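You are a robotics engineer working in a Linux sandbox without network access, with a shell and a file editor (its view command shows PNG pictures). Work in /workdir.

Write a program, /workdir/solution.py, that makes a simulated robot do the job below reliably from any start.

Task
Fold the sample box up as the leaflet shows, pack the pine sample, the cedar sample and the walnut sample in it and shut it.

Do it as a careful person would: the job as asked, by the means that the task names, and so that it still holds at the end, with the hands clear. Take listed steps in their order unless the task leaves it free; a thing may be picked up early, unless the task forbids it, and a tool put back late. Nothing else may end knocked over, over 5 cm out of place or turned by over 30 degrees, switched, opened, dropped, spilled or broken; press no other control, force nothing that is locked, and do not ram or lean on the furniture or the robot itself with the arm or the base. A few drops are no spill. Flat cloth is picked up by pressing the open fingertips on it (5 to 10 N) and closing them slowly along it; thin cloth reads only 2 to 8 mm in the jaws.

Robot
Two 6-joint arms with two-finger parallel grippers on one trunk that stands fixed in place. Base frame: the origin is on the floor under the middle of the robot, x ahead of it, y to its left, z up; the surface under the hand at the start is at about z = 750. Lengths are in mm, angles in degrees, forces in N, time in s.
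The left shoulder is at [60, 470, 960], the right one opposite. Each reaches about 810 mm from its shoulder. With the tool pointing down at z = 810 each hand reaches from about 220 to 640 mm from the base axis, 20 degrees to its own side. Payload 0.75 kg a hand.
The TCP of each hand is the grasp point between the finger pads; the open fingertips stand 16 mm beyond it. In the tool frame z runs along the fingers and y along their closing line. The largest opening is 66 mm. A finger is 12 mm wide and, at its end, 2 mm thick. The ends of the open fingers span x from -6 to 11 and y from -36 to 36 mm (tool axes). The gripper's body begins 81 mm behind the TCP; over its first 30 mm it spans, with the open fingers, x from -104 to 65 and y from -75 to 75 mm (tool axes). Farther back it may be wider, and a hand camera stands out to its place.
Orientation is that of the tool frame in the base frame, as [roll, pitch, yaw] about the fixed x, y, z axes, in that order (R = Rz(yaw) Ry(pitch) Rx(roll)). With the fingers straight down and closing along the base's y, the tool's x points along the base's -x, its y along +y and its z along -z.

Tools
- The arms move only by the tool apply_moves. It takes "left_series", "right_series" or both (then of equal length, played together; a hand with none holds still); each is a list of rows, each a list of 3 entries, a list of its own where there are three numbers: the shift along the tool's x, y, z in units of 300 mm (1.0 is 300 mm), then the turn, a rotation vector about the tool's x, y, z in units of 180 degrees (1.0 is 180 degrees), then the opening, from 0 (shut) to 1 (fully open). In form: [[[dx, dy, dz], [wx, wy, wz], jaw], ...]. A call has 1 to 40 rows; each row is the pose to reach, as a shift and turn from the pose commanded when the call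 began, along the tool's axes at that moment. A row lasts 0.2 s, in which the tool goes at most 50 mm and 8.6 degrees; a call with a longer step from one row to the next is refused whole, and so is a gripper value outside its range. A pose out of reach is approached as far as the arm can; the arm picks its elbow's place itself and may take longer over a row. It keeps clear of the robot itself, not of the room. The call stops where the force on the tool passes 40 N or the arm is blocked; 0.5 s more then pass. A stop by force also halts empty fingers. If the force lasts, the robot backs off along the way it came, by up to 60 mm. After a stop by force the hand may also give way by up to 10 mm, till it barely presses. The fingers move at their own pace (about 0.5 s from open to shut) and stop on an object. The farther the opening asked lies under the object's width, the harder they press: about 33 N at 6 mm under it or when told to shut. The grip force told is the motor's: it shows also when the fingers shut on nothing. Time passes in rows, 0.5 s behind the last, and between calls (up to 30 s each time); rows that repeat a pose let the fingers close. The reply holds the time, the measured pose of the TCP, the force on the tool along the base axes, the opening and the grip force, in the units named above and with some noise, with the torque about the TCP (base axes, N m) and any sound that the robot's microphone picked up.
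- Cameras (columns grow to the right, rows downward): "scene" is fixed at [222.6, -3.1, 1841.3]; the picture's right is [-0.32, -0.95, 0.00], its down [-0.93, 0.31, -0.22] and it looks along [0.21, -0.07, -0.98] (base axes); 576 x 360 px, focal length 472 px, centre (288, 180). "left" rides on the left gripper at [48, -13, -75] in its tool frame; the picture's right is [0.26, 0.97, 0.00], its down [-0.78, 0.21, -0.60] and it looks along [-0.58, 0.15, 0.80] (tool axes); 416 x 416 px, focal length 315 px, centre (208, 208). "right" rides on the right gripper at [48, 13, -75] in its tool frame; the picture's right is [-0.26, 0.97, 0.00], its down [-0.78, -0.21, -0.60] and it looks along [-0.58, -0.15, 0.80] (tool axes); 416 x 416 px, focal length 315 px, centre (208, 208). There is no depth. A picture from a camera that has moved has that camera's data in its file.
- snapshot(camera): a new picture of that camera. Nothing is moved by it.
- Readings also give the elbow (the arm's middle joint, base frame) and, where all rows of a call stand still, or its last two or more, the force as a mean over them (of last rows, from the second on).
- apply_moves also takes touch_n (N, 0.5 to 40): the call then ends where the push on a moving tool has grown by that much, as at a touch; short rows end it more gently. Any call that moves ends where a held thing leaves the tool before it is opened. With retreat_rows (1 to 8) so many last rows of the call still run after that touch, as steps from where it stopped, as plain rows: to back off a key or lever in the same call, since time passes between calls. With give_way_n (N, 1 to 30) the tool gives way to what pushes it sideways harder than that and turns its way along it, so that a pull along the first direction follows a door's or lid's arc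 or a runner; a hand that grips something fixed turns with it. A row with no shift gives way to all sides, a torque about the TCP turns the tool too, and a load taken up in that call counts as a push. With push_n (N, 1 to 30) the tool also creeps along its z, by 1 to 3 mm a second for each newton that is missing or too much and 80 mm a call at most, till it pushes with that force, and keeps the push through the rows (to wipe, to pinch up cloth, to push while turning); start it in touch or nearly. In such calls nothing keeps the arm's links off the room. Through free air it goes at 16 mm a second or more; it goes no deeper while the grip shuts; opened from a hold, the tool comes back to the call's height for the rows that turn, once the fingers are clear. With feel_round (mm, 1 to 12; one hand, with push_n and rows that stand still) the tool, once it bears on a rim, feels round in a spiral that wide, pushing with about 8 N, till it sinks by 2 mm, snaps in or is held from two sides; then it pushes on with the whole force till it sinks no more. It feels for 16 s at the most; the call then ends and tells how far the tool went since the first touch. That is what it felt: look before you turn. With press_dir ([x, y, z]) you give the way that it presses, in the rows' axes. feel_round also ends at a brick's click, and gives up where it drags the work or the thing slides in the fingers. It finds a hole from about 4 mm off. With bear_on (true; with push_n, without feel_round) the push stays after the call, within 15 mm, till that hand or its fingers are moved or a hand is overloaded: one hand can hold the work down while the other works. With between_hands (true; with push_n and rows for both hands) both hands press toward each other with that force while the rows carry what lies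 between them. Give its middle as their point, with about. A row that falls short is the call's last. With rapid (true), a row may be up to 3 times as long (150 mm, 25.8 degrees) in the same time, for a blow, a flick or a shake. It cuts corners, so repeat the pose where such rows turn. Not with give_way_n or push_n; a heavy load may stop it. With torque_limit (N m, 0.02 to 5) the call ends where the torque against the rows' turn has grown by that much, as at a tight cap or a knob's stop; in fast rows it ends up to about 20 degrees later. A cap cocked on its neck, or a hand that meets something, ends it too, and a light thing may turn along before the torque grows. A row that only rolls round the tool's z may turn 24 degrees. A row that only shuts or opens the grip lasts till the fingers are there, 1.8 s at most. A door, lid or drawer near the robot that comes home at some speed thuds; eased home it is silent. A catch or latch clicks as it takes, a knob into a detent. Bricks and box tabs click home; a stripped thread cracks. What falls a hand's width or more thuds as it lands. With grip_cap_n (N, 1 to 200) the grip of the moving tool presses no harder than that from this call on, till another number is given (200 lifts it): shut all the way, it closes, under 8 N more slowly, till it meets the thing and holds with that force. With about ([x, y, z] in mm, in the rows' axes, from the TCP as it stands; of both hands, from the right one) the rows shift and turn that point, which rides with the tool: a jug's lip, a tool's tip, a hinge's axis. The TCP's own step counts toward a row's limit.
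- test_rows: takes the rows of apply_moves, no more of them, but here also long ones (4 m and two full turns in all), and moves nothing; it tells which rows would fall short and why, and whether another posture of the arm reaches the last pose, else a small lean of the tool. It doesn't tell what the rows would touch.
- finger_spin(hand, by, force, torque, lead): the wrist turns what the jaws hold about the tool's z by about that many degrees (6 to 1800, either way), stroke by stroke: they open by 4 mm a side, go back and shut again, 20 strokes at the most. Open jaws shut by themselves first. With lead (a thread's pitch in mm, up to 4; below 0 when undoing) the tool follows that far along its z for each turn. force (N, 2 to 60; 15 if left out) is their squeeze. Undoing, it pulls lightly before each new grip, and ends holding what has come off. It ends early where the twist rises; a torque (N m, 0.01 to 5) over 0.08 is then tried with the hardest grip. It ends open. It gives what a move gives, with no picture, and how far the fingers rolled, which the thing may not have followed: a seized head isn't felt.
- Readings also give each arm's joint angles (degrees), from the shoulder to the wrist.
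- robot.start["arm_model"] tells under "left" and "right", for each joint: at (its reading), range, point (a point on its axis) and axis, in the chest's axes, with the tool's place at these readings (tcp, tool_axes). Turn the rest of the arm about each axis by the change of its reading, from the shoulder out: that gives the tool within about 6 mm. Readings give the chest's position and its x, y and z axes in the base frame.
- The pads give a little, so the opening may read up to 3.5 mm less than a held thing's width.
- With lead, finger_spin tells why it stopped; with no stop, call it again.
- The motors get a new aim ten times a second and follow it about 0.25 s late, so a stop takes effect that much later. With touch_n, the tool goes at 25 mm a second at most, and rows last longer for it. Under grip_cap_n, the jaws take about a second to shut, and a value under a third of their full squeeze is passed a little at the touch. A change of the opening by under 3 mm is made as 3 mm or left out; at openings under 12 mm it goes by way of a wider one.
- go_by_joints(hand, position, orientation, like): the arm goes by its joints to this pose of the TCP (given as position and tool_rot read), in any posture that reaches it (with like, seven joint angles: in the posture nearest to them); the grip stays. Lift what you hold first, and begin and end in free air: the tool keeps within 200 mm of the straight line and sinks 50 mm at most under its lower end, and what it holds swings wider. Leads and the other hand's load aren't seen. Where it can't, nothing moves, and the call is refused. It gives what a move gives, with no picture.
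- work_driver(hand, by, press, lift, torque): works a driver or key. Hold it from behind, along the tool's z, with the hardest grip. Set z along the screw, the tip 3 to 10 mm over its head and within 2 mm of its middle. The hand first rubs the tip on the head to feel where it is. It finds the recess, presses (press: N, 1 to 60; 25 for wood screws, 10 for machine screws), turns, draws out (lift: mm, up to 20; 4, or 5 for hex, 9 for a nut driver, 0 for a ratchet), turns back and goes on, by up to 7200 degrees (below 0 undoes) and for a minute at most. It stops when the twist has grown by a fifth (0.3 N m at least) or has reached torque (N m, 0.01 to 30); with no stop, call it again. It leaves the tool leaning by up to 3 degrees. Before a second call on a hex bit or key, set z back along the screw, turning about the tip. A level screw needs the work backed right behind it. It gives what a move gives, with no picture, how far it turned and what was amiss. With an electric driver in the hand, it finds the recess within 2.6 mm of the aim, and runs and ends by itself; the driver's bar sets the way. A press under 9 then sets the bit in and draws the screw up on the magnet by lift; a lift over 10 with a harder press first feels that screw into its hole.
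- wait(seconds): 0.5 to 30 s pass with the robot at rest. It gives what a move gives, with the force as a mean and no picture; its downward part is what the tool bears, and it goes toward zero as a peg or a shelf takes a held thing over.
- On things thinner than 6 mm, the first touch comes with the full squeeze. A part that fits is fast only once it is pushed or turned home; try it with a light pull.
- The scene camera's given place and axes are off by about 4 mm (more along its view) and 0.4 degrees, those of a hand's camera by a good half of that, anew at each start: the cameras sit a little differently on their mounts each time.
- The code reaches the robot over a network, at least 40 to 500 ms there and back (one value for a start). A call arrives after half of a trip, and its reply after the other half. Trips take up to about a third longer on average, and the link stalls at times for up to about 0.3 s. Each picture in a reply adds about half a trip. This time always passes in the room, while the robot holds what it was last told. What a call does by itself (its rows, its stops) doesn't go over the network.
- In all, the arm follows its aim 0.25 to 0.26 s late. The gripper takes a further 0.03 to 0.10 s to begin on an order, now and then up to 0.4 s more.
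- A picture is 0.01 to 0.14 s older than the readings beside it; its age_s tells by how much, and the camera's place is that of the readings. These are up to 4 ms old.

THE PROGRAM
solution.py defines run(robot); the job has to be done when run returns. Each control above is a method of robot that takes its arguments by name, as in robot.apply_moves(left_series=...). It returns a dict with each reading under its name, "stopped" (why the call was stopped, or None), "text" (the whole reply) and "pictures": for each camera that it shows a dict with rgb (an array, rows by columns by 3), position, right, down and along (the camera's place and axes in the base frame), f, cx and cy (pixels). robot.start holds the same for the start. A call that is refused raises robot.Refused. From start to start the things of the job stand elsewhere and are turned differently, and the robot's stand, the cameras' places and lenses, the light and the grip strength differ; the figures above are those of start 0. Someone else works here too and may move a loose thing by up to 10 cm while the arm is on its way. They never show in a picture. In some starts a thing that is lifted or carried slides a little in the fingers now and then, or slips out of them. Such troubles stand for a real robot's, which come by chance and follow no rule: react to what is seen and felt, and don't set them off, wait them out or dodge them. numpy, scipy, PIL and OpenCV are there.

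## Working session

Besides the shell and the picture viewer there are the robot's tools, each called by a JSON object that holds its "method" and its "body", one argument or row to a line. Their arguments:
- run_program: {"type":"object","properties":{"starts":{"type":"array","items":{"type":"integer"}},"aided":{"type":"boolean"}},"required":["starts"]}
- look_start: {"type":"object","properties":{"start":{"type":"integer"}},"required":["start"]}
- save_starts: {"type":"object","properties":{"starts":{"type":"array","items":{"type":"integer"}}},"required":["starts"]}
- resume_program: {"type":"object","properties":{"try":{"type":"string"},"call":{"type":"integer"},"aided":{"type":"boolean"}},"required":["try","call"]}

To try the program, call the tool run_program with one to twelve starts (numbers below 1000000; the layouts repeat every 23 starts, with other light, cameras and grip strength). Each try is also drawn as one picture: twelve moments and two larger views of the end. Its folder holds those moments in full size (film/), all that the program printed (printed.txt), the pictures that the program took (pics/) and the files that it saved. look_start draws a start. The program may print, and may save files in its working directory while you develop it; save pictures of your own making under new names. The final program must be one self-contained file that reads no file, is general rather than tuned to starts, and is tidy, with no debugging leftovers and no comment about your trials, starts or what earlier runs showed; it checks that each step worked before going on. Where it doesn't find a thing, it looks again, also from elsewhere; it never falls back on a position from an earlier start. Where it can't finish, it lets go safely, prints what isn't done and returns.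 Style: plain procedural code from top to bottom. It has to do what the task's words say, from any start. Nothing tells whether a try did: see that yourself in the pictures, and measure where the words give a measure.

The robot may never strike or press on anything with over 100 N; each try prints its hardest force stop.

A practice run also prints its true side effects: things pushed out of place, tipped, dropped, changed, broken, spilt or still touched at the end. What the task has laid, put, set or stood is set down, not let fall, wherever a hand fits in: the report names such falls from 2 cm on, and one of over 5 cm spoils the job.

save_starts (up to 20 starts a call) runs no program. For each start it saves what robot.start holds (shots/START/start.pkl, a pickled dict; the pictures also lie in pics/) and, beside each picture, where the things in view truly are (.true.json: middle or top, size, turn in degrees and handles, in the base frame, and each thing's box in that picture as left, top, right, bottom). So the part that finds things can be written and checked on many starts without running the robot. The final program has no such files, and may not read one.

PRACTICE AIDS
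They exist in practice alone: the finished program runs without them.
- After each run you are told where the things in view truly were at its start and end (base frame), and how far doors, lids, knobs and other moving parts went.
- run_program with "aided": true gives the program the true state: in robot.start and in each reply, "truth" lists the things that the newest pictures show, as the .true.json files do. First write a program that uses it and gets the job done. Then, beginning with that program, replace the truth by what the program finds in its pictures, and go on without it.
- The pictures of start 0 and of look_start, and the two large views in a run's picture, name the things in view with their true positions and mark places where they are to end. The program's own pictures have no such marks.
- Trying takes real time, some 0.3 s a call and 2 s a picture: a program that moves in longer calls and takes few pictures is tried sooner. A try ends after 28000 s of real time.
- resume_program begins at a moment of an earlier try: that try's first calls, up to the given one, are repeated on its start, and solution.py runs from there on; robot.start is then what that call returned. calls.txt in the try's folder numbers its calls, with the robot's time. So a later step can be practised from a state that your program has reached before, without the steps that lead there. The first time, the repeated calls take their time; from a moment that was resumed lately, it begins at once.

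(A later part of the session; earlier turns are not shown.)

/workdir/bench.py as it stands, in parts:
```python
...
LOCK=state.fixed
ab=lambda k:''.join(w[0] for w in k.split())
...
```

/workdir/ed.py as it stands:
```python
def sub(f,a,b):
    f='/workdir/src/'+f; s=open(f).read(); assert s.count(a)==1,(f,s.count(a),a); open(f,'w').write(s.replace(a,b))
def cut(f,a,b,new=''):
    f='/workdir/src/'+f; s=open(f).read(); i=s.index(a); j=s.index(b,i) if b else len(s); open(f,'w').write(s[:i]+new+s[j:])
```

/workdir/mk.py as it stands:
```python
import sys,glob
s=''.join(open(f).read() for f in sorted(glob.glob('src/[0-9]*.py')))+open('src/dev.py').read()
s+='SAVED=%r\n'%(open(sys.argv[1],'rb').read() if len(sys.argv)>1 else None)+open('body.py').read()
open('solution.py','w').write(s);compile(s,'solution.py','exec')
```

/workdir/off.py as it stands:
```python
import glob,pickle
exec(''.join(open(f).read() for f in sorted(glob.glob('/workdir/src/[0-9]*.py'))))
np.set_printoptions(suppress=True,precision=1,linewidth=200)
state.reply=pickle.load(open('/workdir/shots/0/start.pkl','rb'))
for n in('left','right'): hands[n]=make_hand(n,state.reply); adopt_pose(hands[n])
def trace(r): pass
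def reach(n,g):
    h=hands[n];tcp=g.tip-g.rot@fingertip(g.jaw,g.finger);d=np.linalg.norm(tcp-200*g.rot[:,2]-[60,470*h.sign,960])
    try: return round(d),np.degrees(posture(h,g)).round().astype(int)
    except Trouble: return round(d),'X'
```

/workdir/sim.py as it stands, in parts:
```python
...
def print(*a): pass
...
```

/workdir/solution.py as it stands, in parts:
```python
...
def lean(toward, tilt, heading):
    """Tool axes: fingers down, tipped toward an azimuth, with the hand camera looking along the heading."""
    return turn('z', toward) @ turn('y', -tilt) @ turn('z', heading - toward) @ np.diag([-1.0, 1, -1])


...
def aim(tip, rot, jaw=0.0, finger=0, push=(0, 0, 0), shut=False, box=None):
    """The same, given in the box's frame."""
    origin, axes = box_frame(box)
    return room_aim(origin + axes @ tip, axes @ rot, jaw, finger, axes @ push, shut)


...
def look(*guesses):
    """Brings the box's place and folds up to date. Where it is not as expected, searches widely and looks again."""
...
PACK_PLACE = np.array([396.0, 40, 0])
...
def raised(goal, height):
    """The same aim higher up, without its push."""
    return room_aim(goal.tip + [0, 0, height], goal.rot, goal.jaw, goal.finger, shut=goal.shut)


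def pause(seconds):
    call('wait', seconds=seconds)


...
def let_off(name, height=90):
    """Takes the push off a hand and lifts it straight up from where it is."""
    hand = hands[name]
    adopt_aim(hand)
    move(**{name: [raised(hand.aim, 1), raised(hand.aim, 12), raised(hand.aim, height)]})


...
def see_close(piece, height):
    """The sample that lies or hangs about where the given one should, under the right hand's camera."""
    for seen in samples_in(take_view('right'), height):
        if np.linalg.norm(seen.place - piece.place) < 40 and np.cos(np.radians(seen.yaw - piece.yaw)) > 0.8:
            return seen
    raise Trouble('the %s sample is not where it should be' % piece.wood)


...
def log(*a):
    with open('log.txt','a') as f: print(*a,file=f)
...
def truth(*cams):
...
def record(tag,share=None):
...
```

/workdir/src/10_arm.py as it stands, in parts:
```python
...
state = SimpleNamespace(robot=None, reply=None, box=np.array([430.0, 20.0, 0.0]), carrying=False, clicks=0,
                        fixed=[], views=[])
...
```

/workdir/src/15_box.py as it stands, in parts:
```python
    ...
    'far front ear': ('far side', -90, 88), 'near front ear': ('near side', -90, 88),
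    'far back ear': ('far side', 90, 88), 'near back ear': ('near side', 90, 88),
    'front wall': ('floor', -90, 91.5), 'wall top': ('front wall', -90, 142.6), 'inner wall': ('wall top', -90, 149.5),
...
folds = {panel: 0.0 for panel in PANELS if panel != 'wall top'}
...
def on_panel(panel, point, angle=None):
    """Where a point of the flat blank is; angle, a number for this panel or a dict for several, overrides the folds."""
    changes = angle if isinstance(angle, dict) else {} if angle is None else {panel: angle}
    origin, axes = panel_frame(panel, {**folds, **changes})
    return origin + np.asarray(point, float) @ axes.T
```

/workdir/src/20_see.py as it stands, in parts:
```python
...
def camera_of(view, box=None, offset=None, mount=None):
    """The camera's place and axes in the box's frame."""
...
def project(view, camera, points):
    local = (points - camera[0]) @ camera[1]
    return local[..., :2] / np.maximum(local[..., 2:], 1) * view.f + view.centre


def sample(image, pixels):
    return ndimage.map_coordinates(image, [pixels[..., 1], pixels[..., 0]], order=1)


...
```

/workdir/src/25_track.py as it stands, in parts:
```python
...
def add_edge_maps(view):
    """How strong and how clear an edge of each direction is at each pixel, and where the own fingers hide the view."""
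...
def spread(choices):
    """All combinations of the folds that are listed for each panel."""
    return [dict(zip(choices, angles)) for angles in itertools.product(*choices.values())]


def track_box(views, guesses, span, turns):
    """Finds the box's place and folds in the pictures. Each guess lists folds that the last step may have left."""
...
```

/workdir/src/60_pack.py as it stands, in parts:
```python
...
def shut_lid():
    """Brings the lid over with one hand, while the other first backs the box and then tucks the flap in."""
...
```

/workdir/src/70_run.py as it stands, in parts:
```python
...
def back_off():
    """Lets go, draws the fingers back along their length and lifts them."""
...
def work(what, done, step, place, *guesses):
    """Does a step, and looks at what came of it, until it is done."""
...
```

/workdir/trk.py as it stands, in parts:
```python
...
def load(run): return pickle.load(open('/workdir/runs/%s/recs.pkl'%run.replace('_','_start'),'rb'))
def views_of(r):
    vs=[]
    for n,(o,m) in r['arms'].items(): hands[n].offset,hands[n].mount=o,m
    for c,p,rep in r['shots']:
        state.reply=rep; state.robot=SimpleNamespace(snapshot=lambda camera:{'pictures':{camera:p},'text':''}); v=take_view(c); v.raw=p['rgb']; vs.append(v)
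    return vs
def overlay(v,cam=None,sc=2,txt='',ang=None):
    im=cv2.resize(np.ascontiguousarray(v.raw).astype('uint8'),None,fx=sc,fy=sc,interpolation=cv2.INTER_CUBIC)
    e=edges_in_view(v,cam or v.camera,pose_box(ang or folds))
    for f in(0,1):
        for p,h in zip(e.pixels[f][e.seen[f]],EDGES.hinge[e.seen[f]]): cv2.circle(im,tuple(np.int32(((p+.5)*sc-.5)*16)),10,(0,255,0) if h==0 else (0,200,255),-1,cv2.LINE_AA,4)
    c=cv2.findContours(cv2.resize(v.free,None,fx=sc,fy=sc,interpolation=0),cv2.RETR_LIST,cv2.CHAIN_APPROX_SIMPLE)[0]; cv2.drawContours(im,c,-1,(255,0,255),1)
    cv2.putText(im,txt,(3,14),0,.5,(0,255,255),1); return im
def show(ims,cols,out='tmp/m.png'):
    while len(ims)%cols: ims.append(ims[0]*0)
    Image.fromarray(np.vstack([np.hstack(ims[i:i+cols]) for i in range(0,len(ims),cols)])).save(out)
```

```bash
cd /workdir && cat src/50_lid.py src/55_find.py src/60_pack.py src/70_run.py
```

```text
def front_grip(tip=0, jaw=None, box=None, height=0, press=10):
    """The right hand's aim for holding the front wall, with the box tipped forward about that wall's foot."""
    tipped, foot = turn('x', tip), np.array([0, -93, 0])
    return aim(foot + tipped @ [0, 5, 20 + height], tipped @ turn('x', height / 8) @ lean(0, 12, 0), jaw or 0.12, 0,
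               (0, 0, 0 if jaw else -press), not jaw, box)


def take_front():
    """Takes hold of the front wall with the right hand."""
    move(right=front_grip(jaw=0.5, height=50))
    move(right=front_grip(jaw=0.5), step=20)
    settle('right')
    move(right=front_grip(), rest=2)
    check_grip('right')


def leave_front():
    move(right=front_grip(press=0))
    move(right=front_grip(jaw=0.5), rest=2)
    move(right=front_grip(jaw=0.5, height=50))


def raise_lid():
    """Tips the box forward, gets a finger under the lid and pushes it up with the back wall."""
    rot = lean(-90, 45, -90)

    def behind(angle, radius=245):
        return aim((0, *([91.5, 4] + ray(angle)[0] * radius)), rot)

    def over(angle):
        return aim(on_panel('lid', (0, 295, -2), {'back wall': 90, 'lid': angle}), rot)

    take_front()
    move(left=[aim((0, 375, 60), rot), aim((0, 375, 7), rot)])
    move(right=[front_grip(a) for a in (4, 8)], rest=2)
    move(left=[behind(1), behind(8)], step=12)
    move(left=[behind(a) for a in (14, 20)], right=[front_grip(4), front_grip()])
    move(left=[behind(a) for a in range(28, 85, 8)] + [over(a) for a in range(5, 41, 5)])
    pause(5)
    move(left=[over(a) for a in (30, 20, 10)] + [behind(a) for a in range(84, 45, -8)] + [behind(45, 300)])
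    move(left=behind(60, 380))
    leave_front()


def wing_grip(side, angle, rise, slant, jaw=None, back=0, spot=(35, 272), knob=1):
    """The left hand's aim for holding the far (1) or near (-1) wing by its faces, from the lid's free end."""
    wing = 'far wing' if side == 1 else 'near wing'
    angles = {**folds, wing: angle, 'back wall': folds['back wall'] + rise}
    z = -np.array([side * np.sin(np.radians(slant)), np.cos(np.radians(slant)), 0])
    x = np.cross(z, [0, 0, side * knob])
    x *= np.sign(x[0] * side * knob)
    rot = panel_frame(wing, angles)[1] @ np.array([x, np.cross(z, x), z]).T
    return aim(on_panel(wing, [side * (81.6 + spot[0]), spot[1] + back, 1.5], angles), rot, jaw or 0.045, 0,
               shut=not jaw)


def fold_wing(side):
    """Takes a wing by its faces and twists it in so far that it springs back to square."""
    rise = (58 if side == 1 else 50) - folds['back wall'] - folds['lid']
    now = folds[SIDES[side] + ' wing']

    def grip(angle, jaw=None, back=0):
        return wing_grip(side, angle, rise * (angle - now) / (150 - now), 30, jaw, back, knob=-side)

    take_front()
    move(left=[raised(grip(max(45, now), 0.6, 130), 30), grip(max(45, now), 0.6, 110), grip(now, 0.6, 50)])
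    move(left=grip(now, 0.6), step=15)
    settle('left')
    move(left=grip(now), rest=2)
    check_grip('left')
    move(left=[grip(a) for a in np.linspace(now, 155, 20)[1:]])
    pause(6)
    move(left=[grip(135), grip(110)])
    move(left=grip(100, 0.5), rest=2)
    move(left=grip(95, 0.5, 50), step=15)
    move(left=grip(70, 0.5, 130))
    leave_front()


def fold_flap():
    """Takes the flap by its faces and folds it to square; it is to stay springy, since that holds the lid shut."""
    def grip(angle, low, jaw=None, back=0):
        wall, lid = folds['back wall'] * (1 - low) + 8 * low, folds['lid'] * (1 - low) + 6 * low
        return aim(on_panel('flap', (0, 330 + back, 1.5), {'back wall': wall, 'lid': lid, 'flap': angle}),
                   lean(-90, 90 - wall - lid - angle, 0), jaw or 0.045, 0, shut=not jaw)

    now = max(0, folds['flap'])
    take_front()
    move(left=[raised(grip(max(20, now), 0, 0.7, 90), 30), grip(max(10, now), 0, 0.7, 80), grip(now, 0, 0.7, 45)])
    move(left=grip(now, 0, 0.7), step=15)
    move(left=grip(now, 0), rest=2)
    check_grip('left')
    move(left=[grip(now + (108 - now) * share, share) for share in np.linspace(0, 1, 10)])
    pause(6)
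    move(left=[grip(a, (108 - a) / -48 + 1) for a in (92, 76, 60)])
    move(left=grip(60, 0, 0.7), rest=2)
    move(left=grip(60, 0, 0.7, 70))
    leave_front()


def shift_box(new):
    """Takes the box by its front wall and draws it to a new place."""
    take_front()
    move(right=[front_grip(press=1), front_grip(box=new, press=1)], step=12, swing=3)
    move(right=front_grip(box=new))
    state.box = np.array(new, float)
    leave_front()


# ---------------------------------------------------------------- pictures of the samples

def samples_in(view, height=26.0):
    """The rows of three holes that a view shows at this height; a row that a label begins is a sample's top."""
    xs, ys = np.arange(200, 740.0), np.arange(-520, 220.0)
    camera = camera_of(view, (0, 0, 0))
    pixels = project(view, camera, np.stack([*np.meshgrid(xs, ys), np.full((len(ys), len(xs)), height)], -1))
    top = np.log(cv2.remap(np.float32(view.rgb), np.float32(pixels), None, cv2.INTER_LINEAR) + 1)
    light = cv2.GaussianBlur(top.mean(2), (0, 0), 1.5)
    ring = np.uint8(np.abs(np.hypot(*np.meshgrid(*[np.arange(-9, 10)] * 2)) - 8.5) < 0.5)
    depth = cv2.erode(light, ring) - light
    centred = cv2.GaussianBlur(np.maximum(depth, 0), (0, 0), 2)
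    holes = np.argwhere((centred == cv2.dilate(centred, np.ones((9, 9)))) & (depth > 0.1))[:, ::-1].astype(float)
    found = []
    for first in holes:
        for last in holes[np.abs(np.linalg.norm(holes - first, axis=1) - 39) < 8]:
            if np.linalg.norm(holes - (first + last) / 2, axis=1).min() > 2.2:
                continue
            along = (last - first) / 38

            def colours(lengthwise, across):
                spots = np.array([first + along * (u + 3) + along[::-1] * [-v, v] for u in lengthwise for v in across])
                return np.array([sample(top[..., k], spots) for k in range(3)]).T

            wood = np.median(colours(range(-6, 40, 3), (-13, -10, 10, 13)), axis=0)
            label = np.median(colours(range(-42, -19, 3), range(-10, 11, 5)), axis=0) - wood
            border = np.median(colours(range(-46, -19, 3), (-16.5, 16.5)), axis=0) - wood
            hole = np.sum(1 - np.exp(colours(range(10, 23), range(-6, 7))[:, 0] - wood[0]))
            found.append(SimpleNamespace(
                place=first + 3 * along + [xs[0], ys[0]], yaw=np.degrees(np.arctan2(along[1], along[0])),
                scale=np.linalg.norm(along), wood='pine' if label[1] - label[0] < 0.18 else 'cedar' if hole > 29 else 'walnut',
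                labelled=label[0] > -0.4 and label[2] - label[0] > max(0.15, 2 * abs(border[2] - border[0]) - 0.1)))
    return found


def find_sample(wood):
    """Looks for a sample in the last views of the box, and then from one viewpoint after another."""
    x, y, _ = state.box
    spots = [((490, -270), 20), ((380, -270), 20), ((x, y - 20), 80), ((500, -160), 40), ((520, -380), 0),
             ((350, -380), 0), ((330, -150), 60), ((600, -260), 0), ((x, y - 130), 0)]
    views = list(state.views)
    while views or spots:
        if not views:
            target, heading = spots.pop(0)
            move(right=view_aim('right', target, 380, lean(0, 0, heading)), step=40, swing=8)
            views.append(take_view('right'))
        for piece in samples_in(views.pop(0), 27.5):
            if piece.labelled and piece.wood == wood:
                return piece
    raise Trouble('the %s sample was not found' % wood)


def in_box_frame(piece):
    """A sample's middle in the box's frame, and how far its corners reach from there along x and y."""
    origin, axes = box_frame()
    along, across = np.abs(ray(piece.yaw - state.box[2]))
    return (piece.place - origin[:2]) @ axes[:2, :2], 50 * along + 19 * across


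def see_close(piece, height):
    """The sample that lies or hangs about where the given one should, under the right hand's camera."""
    for seen in samples_in(take_view('right'), height):
        if np.linalg.norm(seen.place - piece.place) < 40 and np.cos(np.radians(seen.yaw - piece.yaw)) > 0.8:
            return seen
    raise Trouble('the %s sample is not where it should be' % piece.wood)


def inside(x, y, z, jaw=None, push=0):
    """The right hand's aim over the box's floor; without a jaw it holds a sample."""
    return aim((x, y, z), lean(90, 20, 90), jaw or 0.56, push=(0, 0, -push), shut=not jaw)


def sample_grip(piece, z, jaw=None, back=0):
    """The right hand's aim for taking a sample across its width."""
    heading = (piece.yaw + 40) % 180 - 40
    tip = [*piece.place - ray(heading)[0] * back, TABLE + z]
    return room_aim(tip, lean(heading, 20, heading), jaw or 0.56, shut=not jaw)


def take_sample(piece, floor):
    """Looks at a sample again from close above it, and grips it. floor is the height on which it lies."""
    move(right=[sample_grip(piece, 130, 0.9, 50), sample_grip(piece, 46 + 6 * floor, 0.9, 25 + 5 * floor)], step=25)
    settle('right')
    seen = see_close(piece, 26 + floor)
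    record('close')
    log('close', seen.place - piece.place, seen.yaw - piece.yaw, seen.scale)
    piece.place, piece.yaw = seen.place, seen.yaw
    jaw = 0.72 if floor else 0.85
    move(right=sample_grip(piece, 36 + floor, jaw), step=15)
    settle('right')
    move(right=sample_grip(piece, 15 + floor, jaw), step=10)
    move(right=sample_grip(piece, 15 + floor), rest=2)
    if not 33 < state.reply['right_width'] < 40:
        raise Trouble('the %s sample was missed' % piece.wood)


def held_offset(piece):
    """How far the held sample's middle is from the fingertips, in the box's frame."""
    origin, axes = box_frame()
    tip = tip_now(hands['right'])
    heading = np.degrees(np.arctan2(-hands['right'].aim.rot[1, 0], -hands['right'].aim.rot[0, 0]))
    flipped = (piece.yaw + 40) % 360 > 180
    expected = SimpleNamespace(place=(origin + axes @ tip)[:2], yaw=heading + 180 * flipped, wood=piece.wood)
    try: seen = see_close(expected, tip[2] + 11)  # dev
    finally: record('held')  # dev
    log('held', seen.place - expected.place, seen.scale, seen.yaw - expected.yaw)
    return (seen.place - expected.place) @ axes[:2, :2]


def pack(piece, slot):
    """Takes a sample and sets it down lengthwise in the box, slot mm beyond the middle."""
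    in_box = np.abs(in_box_frame(piece)[0]).max() < 80
    if slot == 0 and not in_box:
        make_room()
    take_sample(piece, 3 if in_box else 0)
    state.carrying = True
    move(right=[sample_grip(piece, 21), sample_grip(piece, 52)], step=12)
    held_offset(piece)
    clear = in_box_frame(piece)[0][1] < -190
    move(right=[inside(slot, -170, 84) if clear else sample_grip(piece, 84), inside(slot, 4, 84)], step=20)
    y = 4 - held_offset(piece)[1]
    move(right=inside(slot, y, 50), step=20)
    settle('right')
    move(right=[inside(slot, y, 25), inside(slot, y, 18, push=3)], step=8, rest=1)
    state.carrying = False
    move(right=inside(slot, y, 18))
    move(right=inside(slot, y, 18, 0.7), rest=2)
    move(right=[inside(slot, y, 38, 0.7), inside(slot * 0.9, y - 4, 48, 0.85), inside(slot * 0.9, -10, 100, 0.85)], step=15)


def make_room():
    """Spreads the two outer samples with the backs of the fingers."""
    move(right=[inside(0, 4, 70, 0.1), inside(0, 4, 19, 0.1)], step=20)
    move(right=[inside(0, 4, 19, jaw) for jaw in np.linspace(0.2, 0.66, 5)], rest=1)
    move(right=[inside(0, 4, 36, 0.55), inside(0, -10, 100, 0.6)], step=20)


def shut_lid():
    """Brings the lid over with one hand, while the other first backs the box and then tucks the flap in."""
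    def behind(wall, lid, out, tilt, jaw=0.0):
        place = on_panel('lid', (0, 142.6 + out, -1), {'back wall': wall, 'lid': lid})
        return aim(place, lean(-90, tilt, 0), jaw, -1)

    def corner(lid, gap=0, push=0):
        rear = np.array([0, 94 + gap, 41])
        line = on_panel('lid', [(0, 142.6 + out, -1) for out in np.arange(20, 80, 0.25)], {'back wall': 90, 'lid': lid})
        upper = line[np.abs(np.linalg.norm(line - rear, axis=1) - OPENING).argmin()]
        return aim(upper, lean(-90, np.degrees(np.arctan2(upper[2] - rear[2], rear[1] - upper[1])), 0), 1.0, -1,
                   (0, -push, 0))

    def stop(y=-94, z=26, push=0):
        return aim((0, y, z), lean(90, 50, 90), 0.8, push=(0, 0, -push))

    def tuck(lid, flap, out=26, gap=0):
        place = on_panel('flap', (0, 316 + out, -gap), {'back wall': 90, 'lid': lid, 'flap': flap})
        return stop(place[1] - 3, place[2])

    wall, lid = folds['back wall'], folds['lid']
    move(right=[stop(-125, 90), stop(-110), stop()], step=20)
    start = on_panel('lid', (0, 300, -22))
    move(left=[aim(start + [0, 90, 230], lean(-90, 25, -30)), aim(start + [0, 70, 110], lean(-90, 45, 0)), aim(start + [0, 60, 0], lean(-90, 55, 0))])
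    move(left=[behind(a, lid, 157, 55) for a in np.linspace(wall, 90, 9)])
    move(left=[behind(90, 25, 125, 55), behind(90, 32, 90, 52, 0.5), corner(38, 8)], step=15)
    move(left=[corner(44, 6), corner(50, 3), corner(56), corner(62), corner(66)], step=6)
    move(right=[stop(-125), stop(-130, 105), tuck(66, 60, gap=10)], step=20)
    move(right=[tuck(66, c) for c in (60, 75, 90, 105, 118)], step=6)
    move(right=[tuck(b, 120) for b in (69, 72, 75)], left=[corner(b) for b in (69, 72, 75)], step=6)
    move(right=[tuck(b, 120, r) for b, r in ((78, 23), (81, 15))], left=[corner(b) for b in (78, 81)], step=6)
    move(right=[stop(-110, 65), stop(-110, 90)], step=10)
    move(right=[stop(-70, 95), stop(-70, 58, 10)], left=[corner(81), corner(88)], step=8)
    pause(8)
    move(left=corner(85, 6))
    let_off('left')
    let_off('right')
    folds.update({'back wall': 88.0, 'lid': 92.0, 'flap': 86.0})


# ---------------------------------------------------------------- the job

def back_off():
    """Lets go, draws the fingers back along their length and lifts them."""
    state.carrying = False
    low = [name for name, hand in hands.items() if tip_now(hand)[2] < 200]
    for name in low * 3:
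        if name in low:
            hand = hands[name]
            adopt_aim(hand)
            tip, rot, jaw = hand.aim.tip, hand.aim.rot, state.reply[name + '_width'] / OPENING
            jaw = min(1, jaw + 0.2) if hand.aim.shut else jaw
            back = [room_aim(tip - rot[:, 2] * 45 + [0, 0, up], rot, jaw) for up in (0, 70)]
            try:
                move(**{name: room_aim(tip, rot, jaw)}, rest=2, grip_cap_n=200)
                move(**{name: back}, step=12)
                low.remove(name)
            except Trouble as trouble:
                print('backing off: %s' % trouble)


def work(what, done, step, place, *guesses):
    """Does a step, and looks at what came of it, until it is done."""
    for _ in range(5):
        if done():
            return
        state.step = what  # dev
        try:
            place_box(place)
            step()
        except Trouble as trouble:
            print('%s: %s' % (what, trouble))
            back_off()
        look(*guesses)
    if not done():
        raise Trouble('%s did not work' % what)


def set_up():
    for name in hands:
        travel(name, aside(name))
    for _ in range(3):
        find_blank()
        if calibrate():
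            look()
            return
    raise Trouble('the pictures of the flat box did not agree')


def fold_tray():
    for side, name in SIDES.items():
        wall, ears = name + ' side', ['%s %s ear' % (name, end) for end in ENDS.values()]
        work('raising the ' + wall, lambda: folds[wall] > 79, lambda: fold_side(side), TRAY_PLACE,
             spread({wall: range(0, 131, 3)}), *[spread({ear: range(-60, 16, 3)}) for ear in ears])
    for end in ENDS:
        for side in (-1, 1):
            wall, ear = SIDES[side] + ' side', '%s %s ear' % (SIDES[side], ENDS[end])
            work('folding the ' + ear, lambda: folds[ear] > 76, lambda: fold_ear(side, end), TRAY_PLACE,
                 spread({wall: range(45, 111, 3)}), spread({ear: range(-60, 161, 3)}))
    work('raising the front wall', lambda: folds['front wall'] > 33, raise_front, TRAY_PLACE,
         spread({'front wall': range(0, 91, 5), 'inner wall': range(0, 46, 5)}))
    state.clicks = 0
    work('locking the front wall', is_locked, lock_front, TRAY_PLACE,
         spread({'front wall': range(30, 96, 5), 'inner wall': range(15, 91, 5)}))
    state.fixed = ['far side', 'near side', 'far front ear', 'near front ear', 'front wall', 'inner wall']
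    folds.update(dict.fromkeys(state.fixed, 90.0))


def is_locked():
    """The front wall is locked when both tabs have clicked, or when it stays rolled in without a hand."""
    return state.clicks > 1 or min(folds['front wall'], folds['inner wall']) > 85


def fold_lid():
    lid = {'back wall': range(0, 65, 4), 'lid': range(0, 37, 4)}
    work('raising the lid', lambda: folds['back wall'] > 25, raise_lid, TRAY_PLACE, spread(lid))
    for side, name in SIDES.items():
        wing = name + ' wing'
        work('folding the ' + wing, lambda: folds[wing] > 82, lambda: fold_wing(side), WING_PLACE,
             spread({**lid, wing: (0, 88), 'flap': (-20, 0)}), spread({wing: range(-8, 121, 4)}),
             spread({'flap': range(-32, 33, 4)}))
    work('folding the flap', lambda: folds['flap'] > 42, fold_flap, WING_PLACE,
         spread({**lid, 'flap': (0, 30, 58)}), spread({'flap': range(-32, 101, 4)}))


def is_packed(wood):
    """Whether a sample lies in its part of the box, clear of where the wings and the flap come down."""
    piece = find_sample(wood)
    middle, reach = in_box_frame(piece)
    log('packed', wood, middle, reach, piece.scale)
    return abs(middle[0] - 1.2 * SLOTS[wood]) < 16 and np.all(np.abs(middle - [0, 6]) + reach < [79, 80])


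def pack_samples():
    for wood, slot in SLOTS.items():
        work('packing the %s sample' % wood, lambda: is_packed(wood), lambda: pack(find_sample(wood), slot), PACK_PLACE)


def shut_box():
    work('shutting the lid', lambda: folds['back wall'] > 78 and folds['back wall'] + folds['lid'] > 168, shut_lid,
         PACK_PLACE, spread({'back wall': range(5, 96, 6), 'lid': range(8, 96, 6), 'flap': (60, 86)}))


def run(robot):
    state.robot, state.reply = robot, robot.start
    for name in ('left', 'right'):
        hands[name] = make_hand(name, robot.start)
        adopt_pose(hands[name])
    stages = [('finding the blank', set_up), ('folding the tray', fold_tray), ('folding the lid', fold_lid),
              ('packing the samples', pack_samples), ('shutting the box', shut_box)]
    for index, (_, stage) in enumerate(stages):
        try:
            stage()
        except Trouble as trouble:
            back_off()
            print('Stopped, as %s. Not done: %s.' % (trouble, ', '.join(what for what, _ in stages[index:])))
            return
    print('The box is folded, packed and shut.')
```

```bash
cd /workdir && cat src/dev.py tmp/b3.py ov.py; ls runs | tail -15
```

```text
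import pickle, os
np.set_printoptions(suppress=True,precision=1,linewidth=200)
state.calls=0; state.verbose=True
import sys,traceback
def log(*a):
    with open('log.txt','a') as f: print(*a,file=f)
def trace(rows):
    r=state.reply
    extra=[l[:150] for l in r['text'].split('\n') if not l.startswith(('t:','left_','right_','chest','left joints','right joints','stops so'))]
    o,ax=box_frame(); fr=sys._getframe(1)
    while fr.f_code.co_name in('send','move','travel'): fr=fr.f_back
    out='#%d %.0fs %s'%(state.calls,r['t'],fr.f_code.co_name)
    for n,h in hands.items():
        F=np.array(r[n+'_force'])@ax
        if n not in rows and np.linalg.norm(h.aim.push)<1: continue
        t=tip_now(h,h.aim.finger)
        out+=' | %s%s %s e%s F%s %.0f w%.1f/%.0f'%(n[0],'' if n in rows else '*',t.round().astype(int),t-(h.aim.tip-o)@ax,F.round().astype(int),np.linalg.norm(F),r[n+'_width'],r[n+'_finger_force'])
    out=re.sub(' +',' ',out).replace('[ ','[')
    log(out,*extra)
    if state.verbose or [l for l in extra if 'left the tool' not in l]: print(out,*extra)
def guarded(f):
    try: f()
    except Exception as e: print('FAILED',state.calls,[x.name for x in traceback.extract_tb(e.__traceback__)][1:],repr(e)[:120])
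SHOTS=[];RECS=[]
class Wrap:
    def __init__(s,r): s.r=r; s.Refused=r.Refused; s.start=r.start
    def __getattr__(s,k):
        def f(**kw):
            state.calls+=1; r=getattr(s.r,k)(**kw)
            if k=='snapshot': SHOTS.append((kw['camera'],r['pictures'][kw['camera']],{k:v for k,v in state.reply.items() if k.startswith(('left_','right_'))},r.get('truth')))
            return r
        return f
def things(r):
    t=r.get('truth',[]); t=t['things'] if isinstance(t,dict) else t
    T={x['name'].replace('sample box ',''):x for x in t}
    if 'sample box' in T and not('back wall' in T and 'lid' in T):
        b=T['sample box'];S=state.__dict__.setdefault('seen',{});ob=[]
        for k,p in(('lid',(0,229.3,1.5)),('flap',(0,336.5,1.5)),('far wing',(101.7,233,1.5)),('near wing',(-101.7,233,1.5))):
            if NAMES[k] in T: ob.append((k,p,(np.array(T[NAMES[k]]['centre'])-b['centre'])@turn('z',b['yaw'])+[0,0,1.5],T[NAMES[k]]))
        def ms(x):
            a={'back wall':x[0],'lid':x[1]};r=[(x[0]-S.get('back wall',0))*.01,(x[1]-S.get('lid',0))*.01]
            for k,p,c,t in ob:
                r+=list((on_panel(k,p,{**a,k:t['now']})-c)[1:])
                if 'wing' in k: r+=[30*((np.degrees(np.arctan2(*(np.array(t['axis'])@turn('z',b['yaw']))[:0:-1]))-x[0]-x[1]+90)%180-90)]
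            for i,k in enumerate(a):
                if k in T: r.append(50*(x[i]-T[k]['now']))
            return r
        if ob:
            x=least_squares(ms,[S.get('back wall',0),S.get('lid',0)]).x
            T.setdefault('back wall',{'now':round(x[0],1)});T.setdefault('lid',{'now':round(x[1],1)})
    state.__dict__.setdefault('seen',{}).update({k:v['now'] for k,v in T.items() if 'now' in v})
    return T
def truth(*cams):
    T={}
    for c in cams or('scene',): T.update(things(state.robot.snapshot(camera=c)))
    b=T.get('sample box',{})
    new={''.join(w[0] for w in k.split()):round(v['now']) for k,v in T.items() if 'now' in v}
    old=state.__dict__.setdefault('told',{})
    ch={k:v for k,v in sorted(new.items()) if abs(v-old.get(k,0))>=2}; old.update(ch)
    print('  T',*[int(c) for c in b.get('centre',[])],b.get('yaw'),b.get('tilt'),' '.join('%s=%d'%kv for kv in ch.items()))
    return T
def save(tag,quiet=False):
    pickle.dump(({k:v for k,v in vars(state).items() if k not in('robot','reply')}|{'folds':folds},hands),open('state_%s.pkl'%tag,'wb'))
    if not quiet: print('SAVED',tag,'call',state.calls)
def begin(robot):
    state.robot=Wrap(robot); state.reply=robot.start
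    if SAVED:
        s,h=pickle.loads(SAVED); vars(state).update(s); hands.update(h); state.verbose=True; folds.update({k:v for k,v in s.get('folds',{}).items() if k in folds})
        for x in hands.values(): vars(x.aim).setdefault('shut',False)
        if 'left_position' not in state.reply: state.reply=state.robot.wait(seconds=.5)
    else:
        for n in('left','right'): hands[n]=make_hand(n,robot.start); adopt_pose(hands[n])
NAMES={k:k.replace('far','right').replace('near','left').replace('wing','lid wing').replace('flap','lid flap') for k in PANELS}
def true_folds(*cams):
    T={}
    for c in cams or('scene',): T.update(things(state.robot.snapshot(camera=c)))
    return {k:state.seen[v] for k,v in NAMES.items() if v in state.seen}
def true_box():
    b=things(state.robot.snapshot(camera='scene'))['sample box']; return np.array([*b['centre'][:2],b['yaw']])
def anchor(): state.anchor=state.box-true_box()
def cheat():
    state.box=true_box()+state.anchor; folds.update(true_folds())
def keep(tag,*names):
    vs=[take_view(n) for n in names]; T=true_folds('scene',*names)
    pickle.dump((vs,state.box,true_box()+state.anchor,{**folds,**T},hands),open('view_%s.pkl'%tag,'wb'))
def front(tag=''):
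    T={}
    for c in('scene','left','right'): T.update(things(state.robot.r.snapshot(camera=c))); state.calls+=1
    f={k:T[v]['now'] for k,v in NAMES.items() if v in T}; b=T.get('sample box')
    a={k:f.get(k,np.nan) for k in('front wall','wall top','inner wall')}
    print('  ',tag,state.calls,*a.values(),'ears',f.get('near front ear'),f.get('far front ear'),'sides',f.get('near side'),f.get('far side'),'tab',on_panel('inner wall',(0,-201,1.5),a)[1:] if np.isfinite(list(a.values())).all() else '','moved',np.array([*b['centre'][:2],b['yaw']])+state.anchor-state.box if b else '')
def where(panel,flat):
    T=things(state.robot.snapshot(camera='scene'))
    if NAMES[panel] in T:
        o,ax=box_frame(); print('  model-truth',panel,on_panel(panel,flat)-(T[NAMES[panel]]['centre']+np.array([*state.anchor[:2],0])-o)@ax)
def resync(*ns):
    for n in ns: adopt_aim(hands[n]); travel(n,raised(hands[n].aim,1))
def true_samples():
    T={}
    for c in('scene','right'): T.update(things(state.robot.snapshot(camera=c)))
    return {k.split()[0]:np.array([*v['centre'][:2],v['yaw']])+state.anchor*[1,1,0] for k,v in T.items() if k.endswith(' sample')}
ab=lambda k:''.join(w[0] for w in k.split())
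def record(tag,share=None):
    T={}
    if tag not in('close','held','found') and 'truth' in state.robot.start: T.update(things(state.robot.r.snapshot(camera='scene'))); state.calls+=1
    for c,p,r,t in SHOTS: T.update(things({'truth':t or []}))
    f={k:T[v]['now'] for k,v in NAMES.items() if v in T}
    b=T.get('sample box'); tb=None if b is None else np.array([*b['centre'][:2],b['yaw']])
    S={k.split()[0]:np.array([*v['centre'],v['yaw'],v['tilt']]) for k,v in T.items() if k.endswith(' sample')}
    state.__dict__.setdefault('samples',{}).update(S)
    if tb is not None and tag=='look' and not hasattr(state,'anchor'): state.anchor=state.box-tb
    RECS.append(dict(tag=tag,step=getattr(state,'step',''),call=state.calls,shots=[s[:3] for s in SHOTS],est=(state.box.copy(),dict(folds)),share=share,box=tb,folds=f,samples=S,anchor=getattr(state,'anchor',None),arms={n:(h.offset,h.mount) for n,h in hands.items()}))
    SHOTS.clear(); pickle.dump(RECS,open('recs.pkl','wb'))
    if tag!='look': return
    old=state.__dict__.setdefault('told',{})
    if 'wall top' in f and 'inner wall' in f: f={**f,'inner wall':(f['wall top']+f['inner wall'])/2}
    ch=[k for k,v in folds.items() if abs(v-old.get(k,0))>=3 or abs(v-f.get(k,v))>5]; old.update({k:folds[k] for k in ch})
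    e='' if tb is None or np.all(np.abs(state.box-state.anchor-tb)<[3,3,1.2]) else 'e%s'%(state.box-state.anchor-tb).round()
    line='%d %s %.2f %d,%d,%.0f %s '%(state.calls,ab(getattr(state,'step','')),share,*state.box,e)+' '.join('%s=%d%s'%(ab(k),round(folds[k]),'(%d)'%round(f[k]) if abs(folds[k]-f.get(k,folds[k]))>3 else '') for k in ch)
    log('==',line); print(line); save(str(state.calls),True)
run_all=run
def run(robot):
    begin(robot); state.verbose=False; guarded(job)
exec(open('bench.py').read().replace("if __name__","if 0 and __name__"))
ims=[]
for run in ('071_9','073_202','074_200','074_201','074_203','074_204'):
    R=[r for r in load(run) if r['tag']=='look']; p,r=R[-2:]
    state.box=p['est'][0].copy(); folds.update(p['est'][1]); folds.update({'back wall': 88.0, 'lid': 92.0, 'flap': 86.0}); state.fixed=LOCK
    vs=views_of(r)[-2:]
    for v in vs: add_edge_maps(v)
    s=track_box(vs,G['shutting the lid'],20,range(-6,7))
    print(run,round(s,2),state.box-r['box']-r['anchor'] if r['box'] is not None else '',{ab(k):round(v) for k,v in folds.items() if k not in LOCK},on_panel('lid',(0,316,1.5)))
    if run in('074_203','074_204'): ims+=[overlay(v,sc=2)[100:700,150:700] for v in vs]
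show(ims,4,'tmp/a.png')
exec(open('trk.py').read())
import sys
ims=[]
for a in sys.argv[1:]:
    run,call=a.rsplit(':',1)
    r=[r for r in load(run) if r['call']==int(call)][0]
    state.box=r['est'][0]; folds.update(r['est'][1]); vs=views_of(r)[-2:]
    for v in vs: add_edge_maps(v)
    fit_box(vs,list(SHAPES),[],(4,3,2))
    ims+=[overlay(v,sc=1.25 if len(sys.argv)>2 else 2,txt=a) for v in vs]
    print(a,{k:(round(v),r['folds'].get(k)) for k,v in folds.items() if abs(v-r['folds'].get(k,v))>3})
show(ims,2 if len(ims)<5 else 3 if len(ims)==6 else 4,'tmp/a.png')
070_start9
071_start9
072_start100
072_start101
072_start102
072_start103
072_start104
072_start105
073_start200
073_start201
073_start202
074_start200
074_start201
074_start203
074_start204
```

```bash
cd /workdir && cat bench.py trk.py | head -90; cat > tmp/b4.py <<'E'
exec(open('bench.py').read().replace("if __name__","if 0 and __name__"))
ims=[]
for run in ('071_9','073_202','074_200','074_201','074_203','074_204'):
    R=[r for r in load(run) if r['tag']=='look']; p,r=R[-2:]
    state.box=p['est'][0].copy(); folds.update(p['est'][1]); folds.update({'back wall': 88.0, 'lid': 92.0, 'flap': 86.0,'far wing':90,'near wing':90,'far back ear':90,'near back ear':90}); state.fixed=LOCK+['flap','far wing','near wing','far back ear','near back ear']
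    vs=views_of(r)[-2:]
    for v in vs: add_edge_maps(v)
    s=track_box(vs,[spread({'back wall': range(4, 96, 6), 'lid': range(8, 96, 6)})],20,range(-6,7))
    print(run,round(s,2),state.box-r['box']-r['anchor'] if r['box'] is not None else '',{ab(k):round(v) for k,v in folds.items() if k not in state.fixed},on_panel('lid',(0,316,1.5)))
    if run in('074_203','074_204'): ims+=[overlay(v,sc=2)[100:700,150:700] for v in vs]
show(ims,4,'tmp/a.png')
E
python3 tmp/b4.py
```

```text
exec(open('trk.py').read())
import sys,os
G={}
_work=work
def work(what,done,step,place,*g): G[what]=g
fold_tray(); fold_lid(); shut_box()
LOCK=state.fixed
ab=lambda k:''.join(w[0] for w in k.split())
def bench(runs,only=None,tol=5):
  n=bad=0
  for run in runs:
    R=[r for r in load(run) if r['tag']=='look']
    known={}
    for p,r in zip(R,R[1:]):
        known=p['folds']; step=r['step']
        if only and not any(o in step for o in only): continue
        if not r['folds']: continue
        state.box=p['est'][0].copy()
        if r['box'] is not None and r['anchor'] is not None and np.abs(r['box']+r['anchor']-state.box).max()>12: state.box=r['box']+r['anchor']+[5,-5,1]
        folds.update({k:float(known.get(k,p['est'][1][k])) for k in folds})
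        if 'wall top' in known: folds['inner wall']=(known['wall top']+known['inner wall'])/2
        state.fixed=LOCK if any(w in step for w in('lid','wing','flap','sample','pine','cedar','walnut')) else []
        folds.update(dict.fromkeys(state.fixed,90.))
        vs=views_of(r)[-2:]
        for v in vs: add_edge_maps(v)
        g=G.get(step,G['shutting the lid'] if r['folds'].get('lid',0)>60 else ())
        t=time.time(); share=track_box(vs,g,20,range(-6,7))
        f=dict(r['folds'])
        if 'wall top' in f and 'inner wall' in f: f['inner wall']=(f['wall top']+f['inner wall'])/2
        e={ab(k):(round(folds[k]),round(f[k])) for k in folds if abs(folds[k]-f.get(k,folds[k]))>tol}
        eb=state.box-r['box']-r['anchor'] if r['box'] is not None and r['anchor'] is not None else np.zeros(3)
        n+=1
        if e or share<.8 or np.any(np.abs(eb)>[4,4,1.5]): bad+=1; print(run,r['call'],ab(step),'%.2f %.1fs'%(share,time.time()-t),eb.round(),e)
  print(n,bad)
if __name__=='__main__': bench(sys.argv[1].split(','),sys.argv[2].split(',') if len(sys.argv)>2 else None)
exec(open('/workdir/off.py').read())
import time
from PIL import Image
def log(*a): pass
def load(run): return pickle.load(open('/workdir/runs/%s/recs.pkl'%run.replace('_','_start'),'rb'))
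def views_of(r):
    vs=[]
    for n,(o,m) in r['arms'].items(): hands[n].offset,hands[n].mount=o,m
    for c,p,rep in r['shots']:
        state.reply=rep; state.robot=SimpleNamespace(snapshot=lambda camera:{'pictures':{camera:p},'text':''}); v=take_view(c); v.raw=p['rgb']; vs.append(v)
    return vs
def overlay(v,cam=None,sc=2,txt='',ang=None):
    im=cv2.resize(np.ascontiguousarray(v.raw).astype('uint8'),None,fx=sc,fy=sc,interpolation=cv2.INTER_CUBIC)
    e=edges_in_view(v,cam or v.camera,pose_box(ang or folds))
    for f in(0,1):
        for p,h in zip(e.pixels[f][e.seen[f]],EDGES.hinge[e.seen[f]]): cv2.circle(im,tuple(np.int32(((p+.5)*sc-.5)*16)),10,(0,255,0) if h==0 else (0,200,255),-1,cv2.LINE_AA,4)
    c=cv2.findContours(cv2.resize(v.free,None,fx=sc,fy=sc,interpolation=0),cv2.RETR_LIST,cv2.CHAIN_APPROX_SIMPLE)[0]; cv2.drawContours(im,c,-1,(255,0,255),1)
    cv2.putText(im,txt,(3,14),0,.5,(0,255,255),1); return im
def show(ims,cols,out='tmp/m.png'):
    while len(ims)%cols: ims.append(ims[0]*0)
    Image.fromarray(np.vstack([np.hstack(ims[i:i+cols]) for i in range(0,len(ims),cols)])).save(out)
071_9 0.9 [0.4 0.  0. ] {'bw': 90, 'l': 87} [ -0.  -81.3  63. ]
073_202 0.87 [ 0.5  0.2 -0.3] {'bw': 88, 'l': 85} [ -0.  -78.4  73.6]
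074_200 0.84 [2.1 1.8 0.2] {'bw': 85, 'l': 90} [ -0.  -77.4  65.6]
074_201 0.87 [-0.2  1.7  0.3] {'bw': 89, 'l': 90} [ -0.  -81.1  55.6]
074_203 0.89 [ 1.1  3.9 -0. ] {'bw': 82, 'l': 93} [ -0.  -74.5  67. ]
074_204 0.92 [-0.   1.7 -0.9] {'bw': 91, 'l': 89} [ -0.  -82.5  54.6]
```

```bash
cd /workdir && cat > tmp/b5.py <<'E'
exec(open('bench.py').read().replace("if __name__","if 0 and __name__"))
ims=[]
def lid_match(views,angle,raw=True):
    grid=np.stack([*np.meshgrid(np.arange(-76,77.),np.arange(150,310.)),np.zeros((160,153))],-1)
    pts=on_panel('lid',grid,{'back wall':88,'lid':angle})
    out=[]
    for v in views:
        px=project(v,camera_of(v) if raw else v.camera,pts)
        im=np.float32(sample(v.light,px)); im=cv2.GaussianBlur(im,(0,0),1)-cv2.GaussianBlur(im,(0,0),5)
        out.append(im*(sample(cv2.erode(v.free,np.ones((15,15))),px)>0))
    return cv2.matchTemplate(out[0],out[1][:,5:-5],cv2.TM_CCORR_NORMED).max(),out
for run in ('071_9','073_202','074_200','074_201','074_203','074_204'):
    R=[r for r in load(run) if r['tag']=='look']; p,r=R[-2:]
    state.box=p['est'][0].copy(); folds.update(p['est'][1]); folds.update({'back wall': 88.0, 'lid': 92.0, 'flap': 86.0,'far wing':90,'near wing':90,'far back ear':90,'near back ear':90}); state.fixed=LOCK+['flap','far wing','near wing','far back ear','near back ear']
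    vs=views_of(r)[-2:]
    for v in vs: add_edge_maps(v)
    s=track_box(vs,[spread({'back wall': range(4, 96, 6), 'lid': range(8, 96, 6)})],20,range(-6,7))
    A=np.arange(60,102,.5)
    for raw in (True,False):
        sc=[lid_match(vs,a,raw)[0] for a in A]; print(run,raw,A[np.argmax(sc)],round(max(sc),2),np.sort(sc)[-8].round(2),r['folds'].get('back wall'),r['folds'].get('lid'))
    ims+=[np.uint8(np.clip(128+i*600,0,255))[...,None].repeat(3,2) for i in lid_match(vs,A[np.argmax(sc)],False)[1]]
show(ims,6,'tmp/a.png')
E
python3 tmp/b5.py; for r in 074_start200 074_start201 074_start203 074_start204; do grep -n shut_lid runs/$r/log.txt | tail -2 | cut -c1-220; done
```

```text
071_9 True 89.5 0.94 0.44 87.3 90.4
071_9 False 89.5 0.92 0.39 87.3 90.4
073_202 True 92.0 0.94 0.43 87.5 92.8
073_202 False 92.5 0.94 0.43 87.5 92.8
074_200 True 92.0 0.95 0.46 87.5 92.3
074_200 False 91.0 0.95 0.45 87.5 92.3
074_201 True 91.5 0.95 0.47 87.5 92.5
074_201 False 92.5 0.96 0.45 87.5 92.5
074_203 True 92.5 0.94 0.41 87.5 93.1
074_203 False 92.0 0.82 0.37 87.5 93.1
074_204 True 92.0 0.93 0.45 87.5 92.5
074_204 False 92.0 0.95 0.43 87.5 92.5
378:#424 810s shut_lid | l [3 35 56] e[2.8 4.8 -0.8] F[-7 10 1] 12 w66.0/0 | r [-1 -75 55] e[-0.9 -4.6 -2.6] F[-4 -8 18] 20 w52.4/1
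379:#426 820s shut_lid | l [-1 37 59] e[-0.5 0.2 -0.9] F[9 -8 -4] 13 w66.0/0 | r* [-1 -74 55] e[-0.7 -4.4 -2.8] F[-4 -5 15] 16 w52.4/1
363:#408 900s shut_lid | l [2 34 57] e[1.9 3.8 -0.7] F[-7 10 2] 12 w65.9/1 | r [-1 -74 57] e[-0.6 -3.7 -1.1] F[-5 -7 19] 21 w51.8/0
364:#410 910s shut_lid | l [-1 37 58] e[-1.2 0. -1.6] F[8 -7 -4] 12 w65.5/0 | r* [0 -73 57] e[-0.4 -3.5 -1.2] F[-4 -6 17] 18 w51.8/0
409:#459 941s shut_lid | l [1 33 57] e[1.2 3.2 -0.5] F[-7 9 3] 12 w66.0/1 | r [-1 -73 57] e[-0.6 -3.1 -0.9] F[-4 -7 17] 19 w51.6/0
410:#461 950s shut_lid | l [-3 37 58] e[-3.4 0.3 -1.5] F[7 -8 -4] 11 w65.7/0 | r* [0 -73 57] e[-0.3 -2.8 -1.1] F[-3 -7 16] 17 w51.6/0
352:#396 729s shut_lid | l [2 34 56] e[2.4 3.6 -1.4] F[-7 9 2] 11 w66.1/0 | r [0 -74 55] e[-0.3 -4.1 -2.5] F[-2 -6 16] 17 w52.5/1
353:#398 739s shut_lid | l [-1 37 59] e[-0.6 0.2 -1. ] F[8 -8 -4] 12 w65.8/0 | r* [0 -74 55] e[-0.2 -3.9 -2.9] F[-3 -5 15] 16 w52.5/1
```

View /workdir/tmp/a.png

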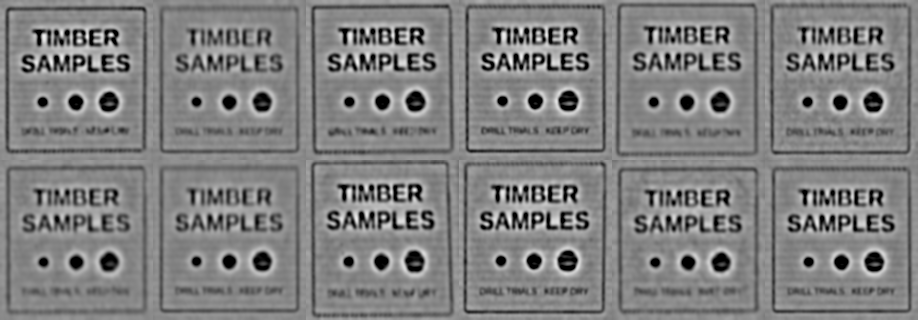

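```bash
cd /workdir && cat > tmp/e.py <<'E'
from ed import *
sub('60_pack.py','''    move(left=[aim(start + [0, 90, 230], lean(-90, 25, -30)), aim(start + [0, 70, 110], lean(-90, 45, 0)), aim(start + [0, 60, 0], lean(-90, 55, 0))])
''','''    move(left=[aim(start + [0, 90, 230], lean(-90, 25, -30)), aim(start + [0, 70, 110], lean(-90, 45, 0)),
               aim(start + [0, 60, 0], lean(-90, 55, 0))])
''')
sub('60_pack.py','''    folds.update({'back wall': 88.0, 'lid': 92.0, 'flap': 86.0})
''','''    folds.update({'back wall': 88.0, 'lid': 92.0, 'flap': 86.0})


def press_lid():
    """Presses the front of a lid that stands ajar."""
    goal = aim((0, -70, 58), lean(90, 30, 90), 0.8, push=(0, 0, -10))
    move(right=raised(goal, 60))
    move(right=goal, step=8)
    pause(10)
    let_off('right')
''')
sub('60_pack.py','''    try: seen = see_close(expected, tip[2] + 11)  # dev
    finally: record('held')  # dev
''','''    seen = see_close(expected, tip[2] + 11)
    record('held')
''')
sub('70_run.py','''def shut_box():
    work('shutting the lid', lambda: folds['back wall'] > 78 and folds['back wall'] + folds['lid'] > 168, shut_lid,
         PACK_PLACE, spread({'back wall': range(5, 96, 6), 'lid': range(8, 96, 6), 'flap': (60, 86)}))
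''','''def is_level():
    """Whether the lid lies level, judged by the slope at which its print looks the same to both hands' cameras."""
    face = np.stack([*np.meshgrid(np.arange(-76.0, 77), np.arange(150.0, 310)), np.zeros((160, 153))], -1)
    slopes, matches = np.arange(-10, 30, 0.5), []
    for slope in slopes:
        points, prints = on_panel('lid', face, {'back wall': 88, 'lid': 92 - slope}), []
        for view in state.views:
            light = np.float32(sample(view.light, project(view, camera_of(view), points)))
            prints.append(cv2.GaussianBlur(light, (0, 0), 1) - cv2.GaussianBlur(light, (0, 0), 5))
        matches.append(cv2.matchTemplate(prints[0], prints[1][:, 5:-5], cv2.TM_CCORR_NORMED).max())
    log('level', max(matches), slopes[np.argmax(matches)])
    return max(matches) > 0.6 and slopes[np.argmax(matches)] < 3


def shut_box():
    state.fixed += ['far back ear', 'near back ear', 'far wing', 'near wing', 'flap']
    lid = spread({'back wall': range(4, 96, 6), 'lid': range(8, 96, 6), 'flap': (60, 86)})
    work('shutting the lid', lambda: folds['back wall'] + folds['lid'] > 162, shut_lid, PACK_PLACE, lid)
    work('pressing the lid home', is_level, press_lid, PACK_PLACE, lid)
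''')
E
python3 tmp/e.py; ls runs/074_start204/state_*; tail -8 runs/074_start204/printed.txt
cat > body.py <<'E'
def job():
    src=open('solution.py').read() if False else None
    state.fixed += ['far back ear', 'near back ear', 'far wing', 'near wing', 'flap']
    lid = spread({'back wall': range(4, 96, 6), 'lid': range(8, 96, 6), 'flap': (60, 86)})
    global move
    real=move
    def fake(**k):
        if 'right' in k and isinstance(k['right'],list) and sys._getframe(1).f_code.co_name=='shut_lid':
            state.n=getattr(state,'n',0)+1
            if state.n in(3,4,5):
                del k['right']
                if 'left' not in k: return
        real(**k)
    move=fake
    try: shut_lid()
    except Trouble as t: print(t); back_off()
    move=real
    look(lid)
    shut_box()
    truth('scene','right')
E
```

```text
runs/074_start204/state_108.pkl
runs/074_start204/state_128.pkl
runs/074_start204/state_147.pkl
runs/074_start204/state_163.pkl
runs/074_start204/state_185.pkl
runs/074_start204/state_204.pkl
runs/074_start204/state_224.pkl
runs/074_start204/state_237.pkl
runs/074_start204/state_258.pkl
runs/074_start204/state_281.pkl
runs/074_start204/state_30.pkl
runs/074_start204/state_303.pkl
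runs/074_start204/state_316.pkl
runs/074_start204/state_337.pkl
runs/074_start204/state_355.pkl
runs/074_start204/state_385.pkl
runs/074_start204/state_39.pkl
runs/074_start204/state_404.pkl
runs/074_start204/state_48.pkl
runs/074_start204/state_70.pkl
runs/074_start204/state_90.pkl
281 ftnw 0.90 404,62,10  bw=38 f=2 nw=88
303 ftf 0.90 403,64,10  bw=7 f=56
316 ptps 0.91 395,41,1  
337 ptps 0.91 395,41,0  
355 ptcs 0.91 395,41,1  
385 ptws 0.90 395,41,1  
404 stl 0.83 396,55,-0 e[-1. 12. -1.] fbe=81(90) nbe=85 bw=91(88) l=81(92) f=42(86) fw=82(88) nw=81(88)
The box is folded, packed and shut.
```

```bash
cd /workdir && python3 mk.py runs/074_start204/state_385.pkl && sed -n 385,387p runs/074_start204/calls.txt | cut -c1-150
```

```text
385 699.5 s snapshot
386 703.4 s apply_moves
387 708.0 s apply_moves
```

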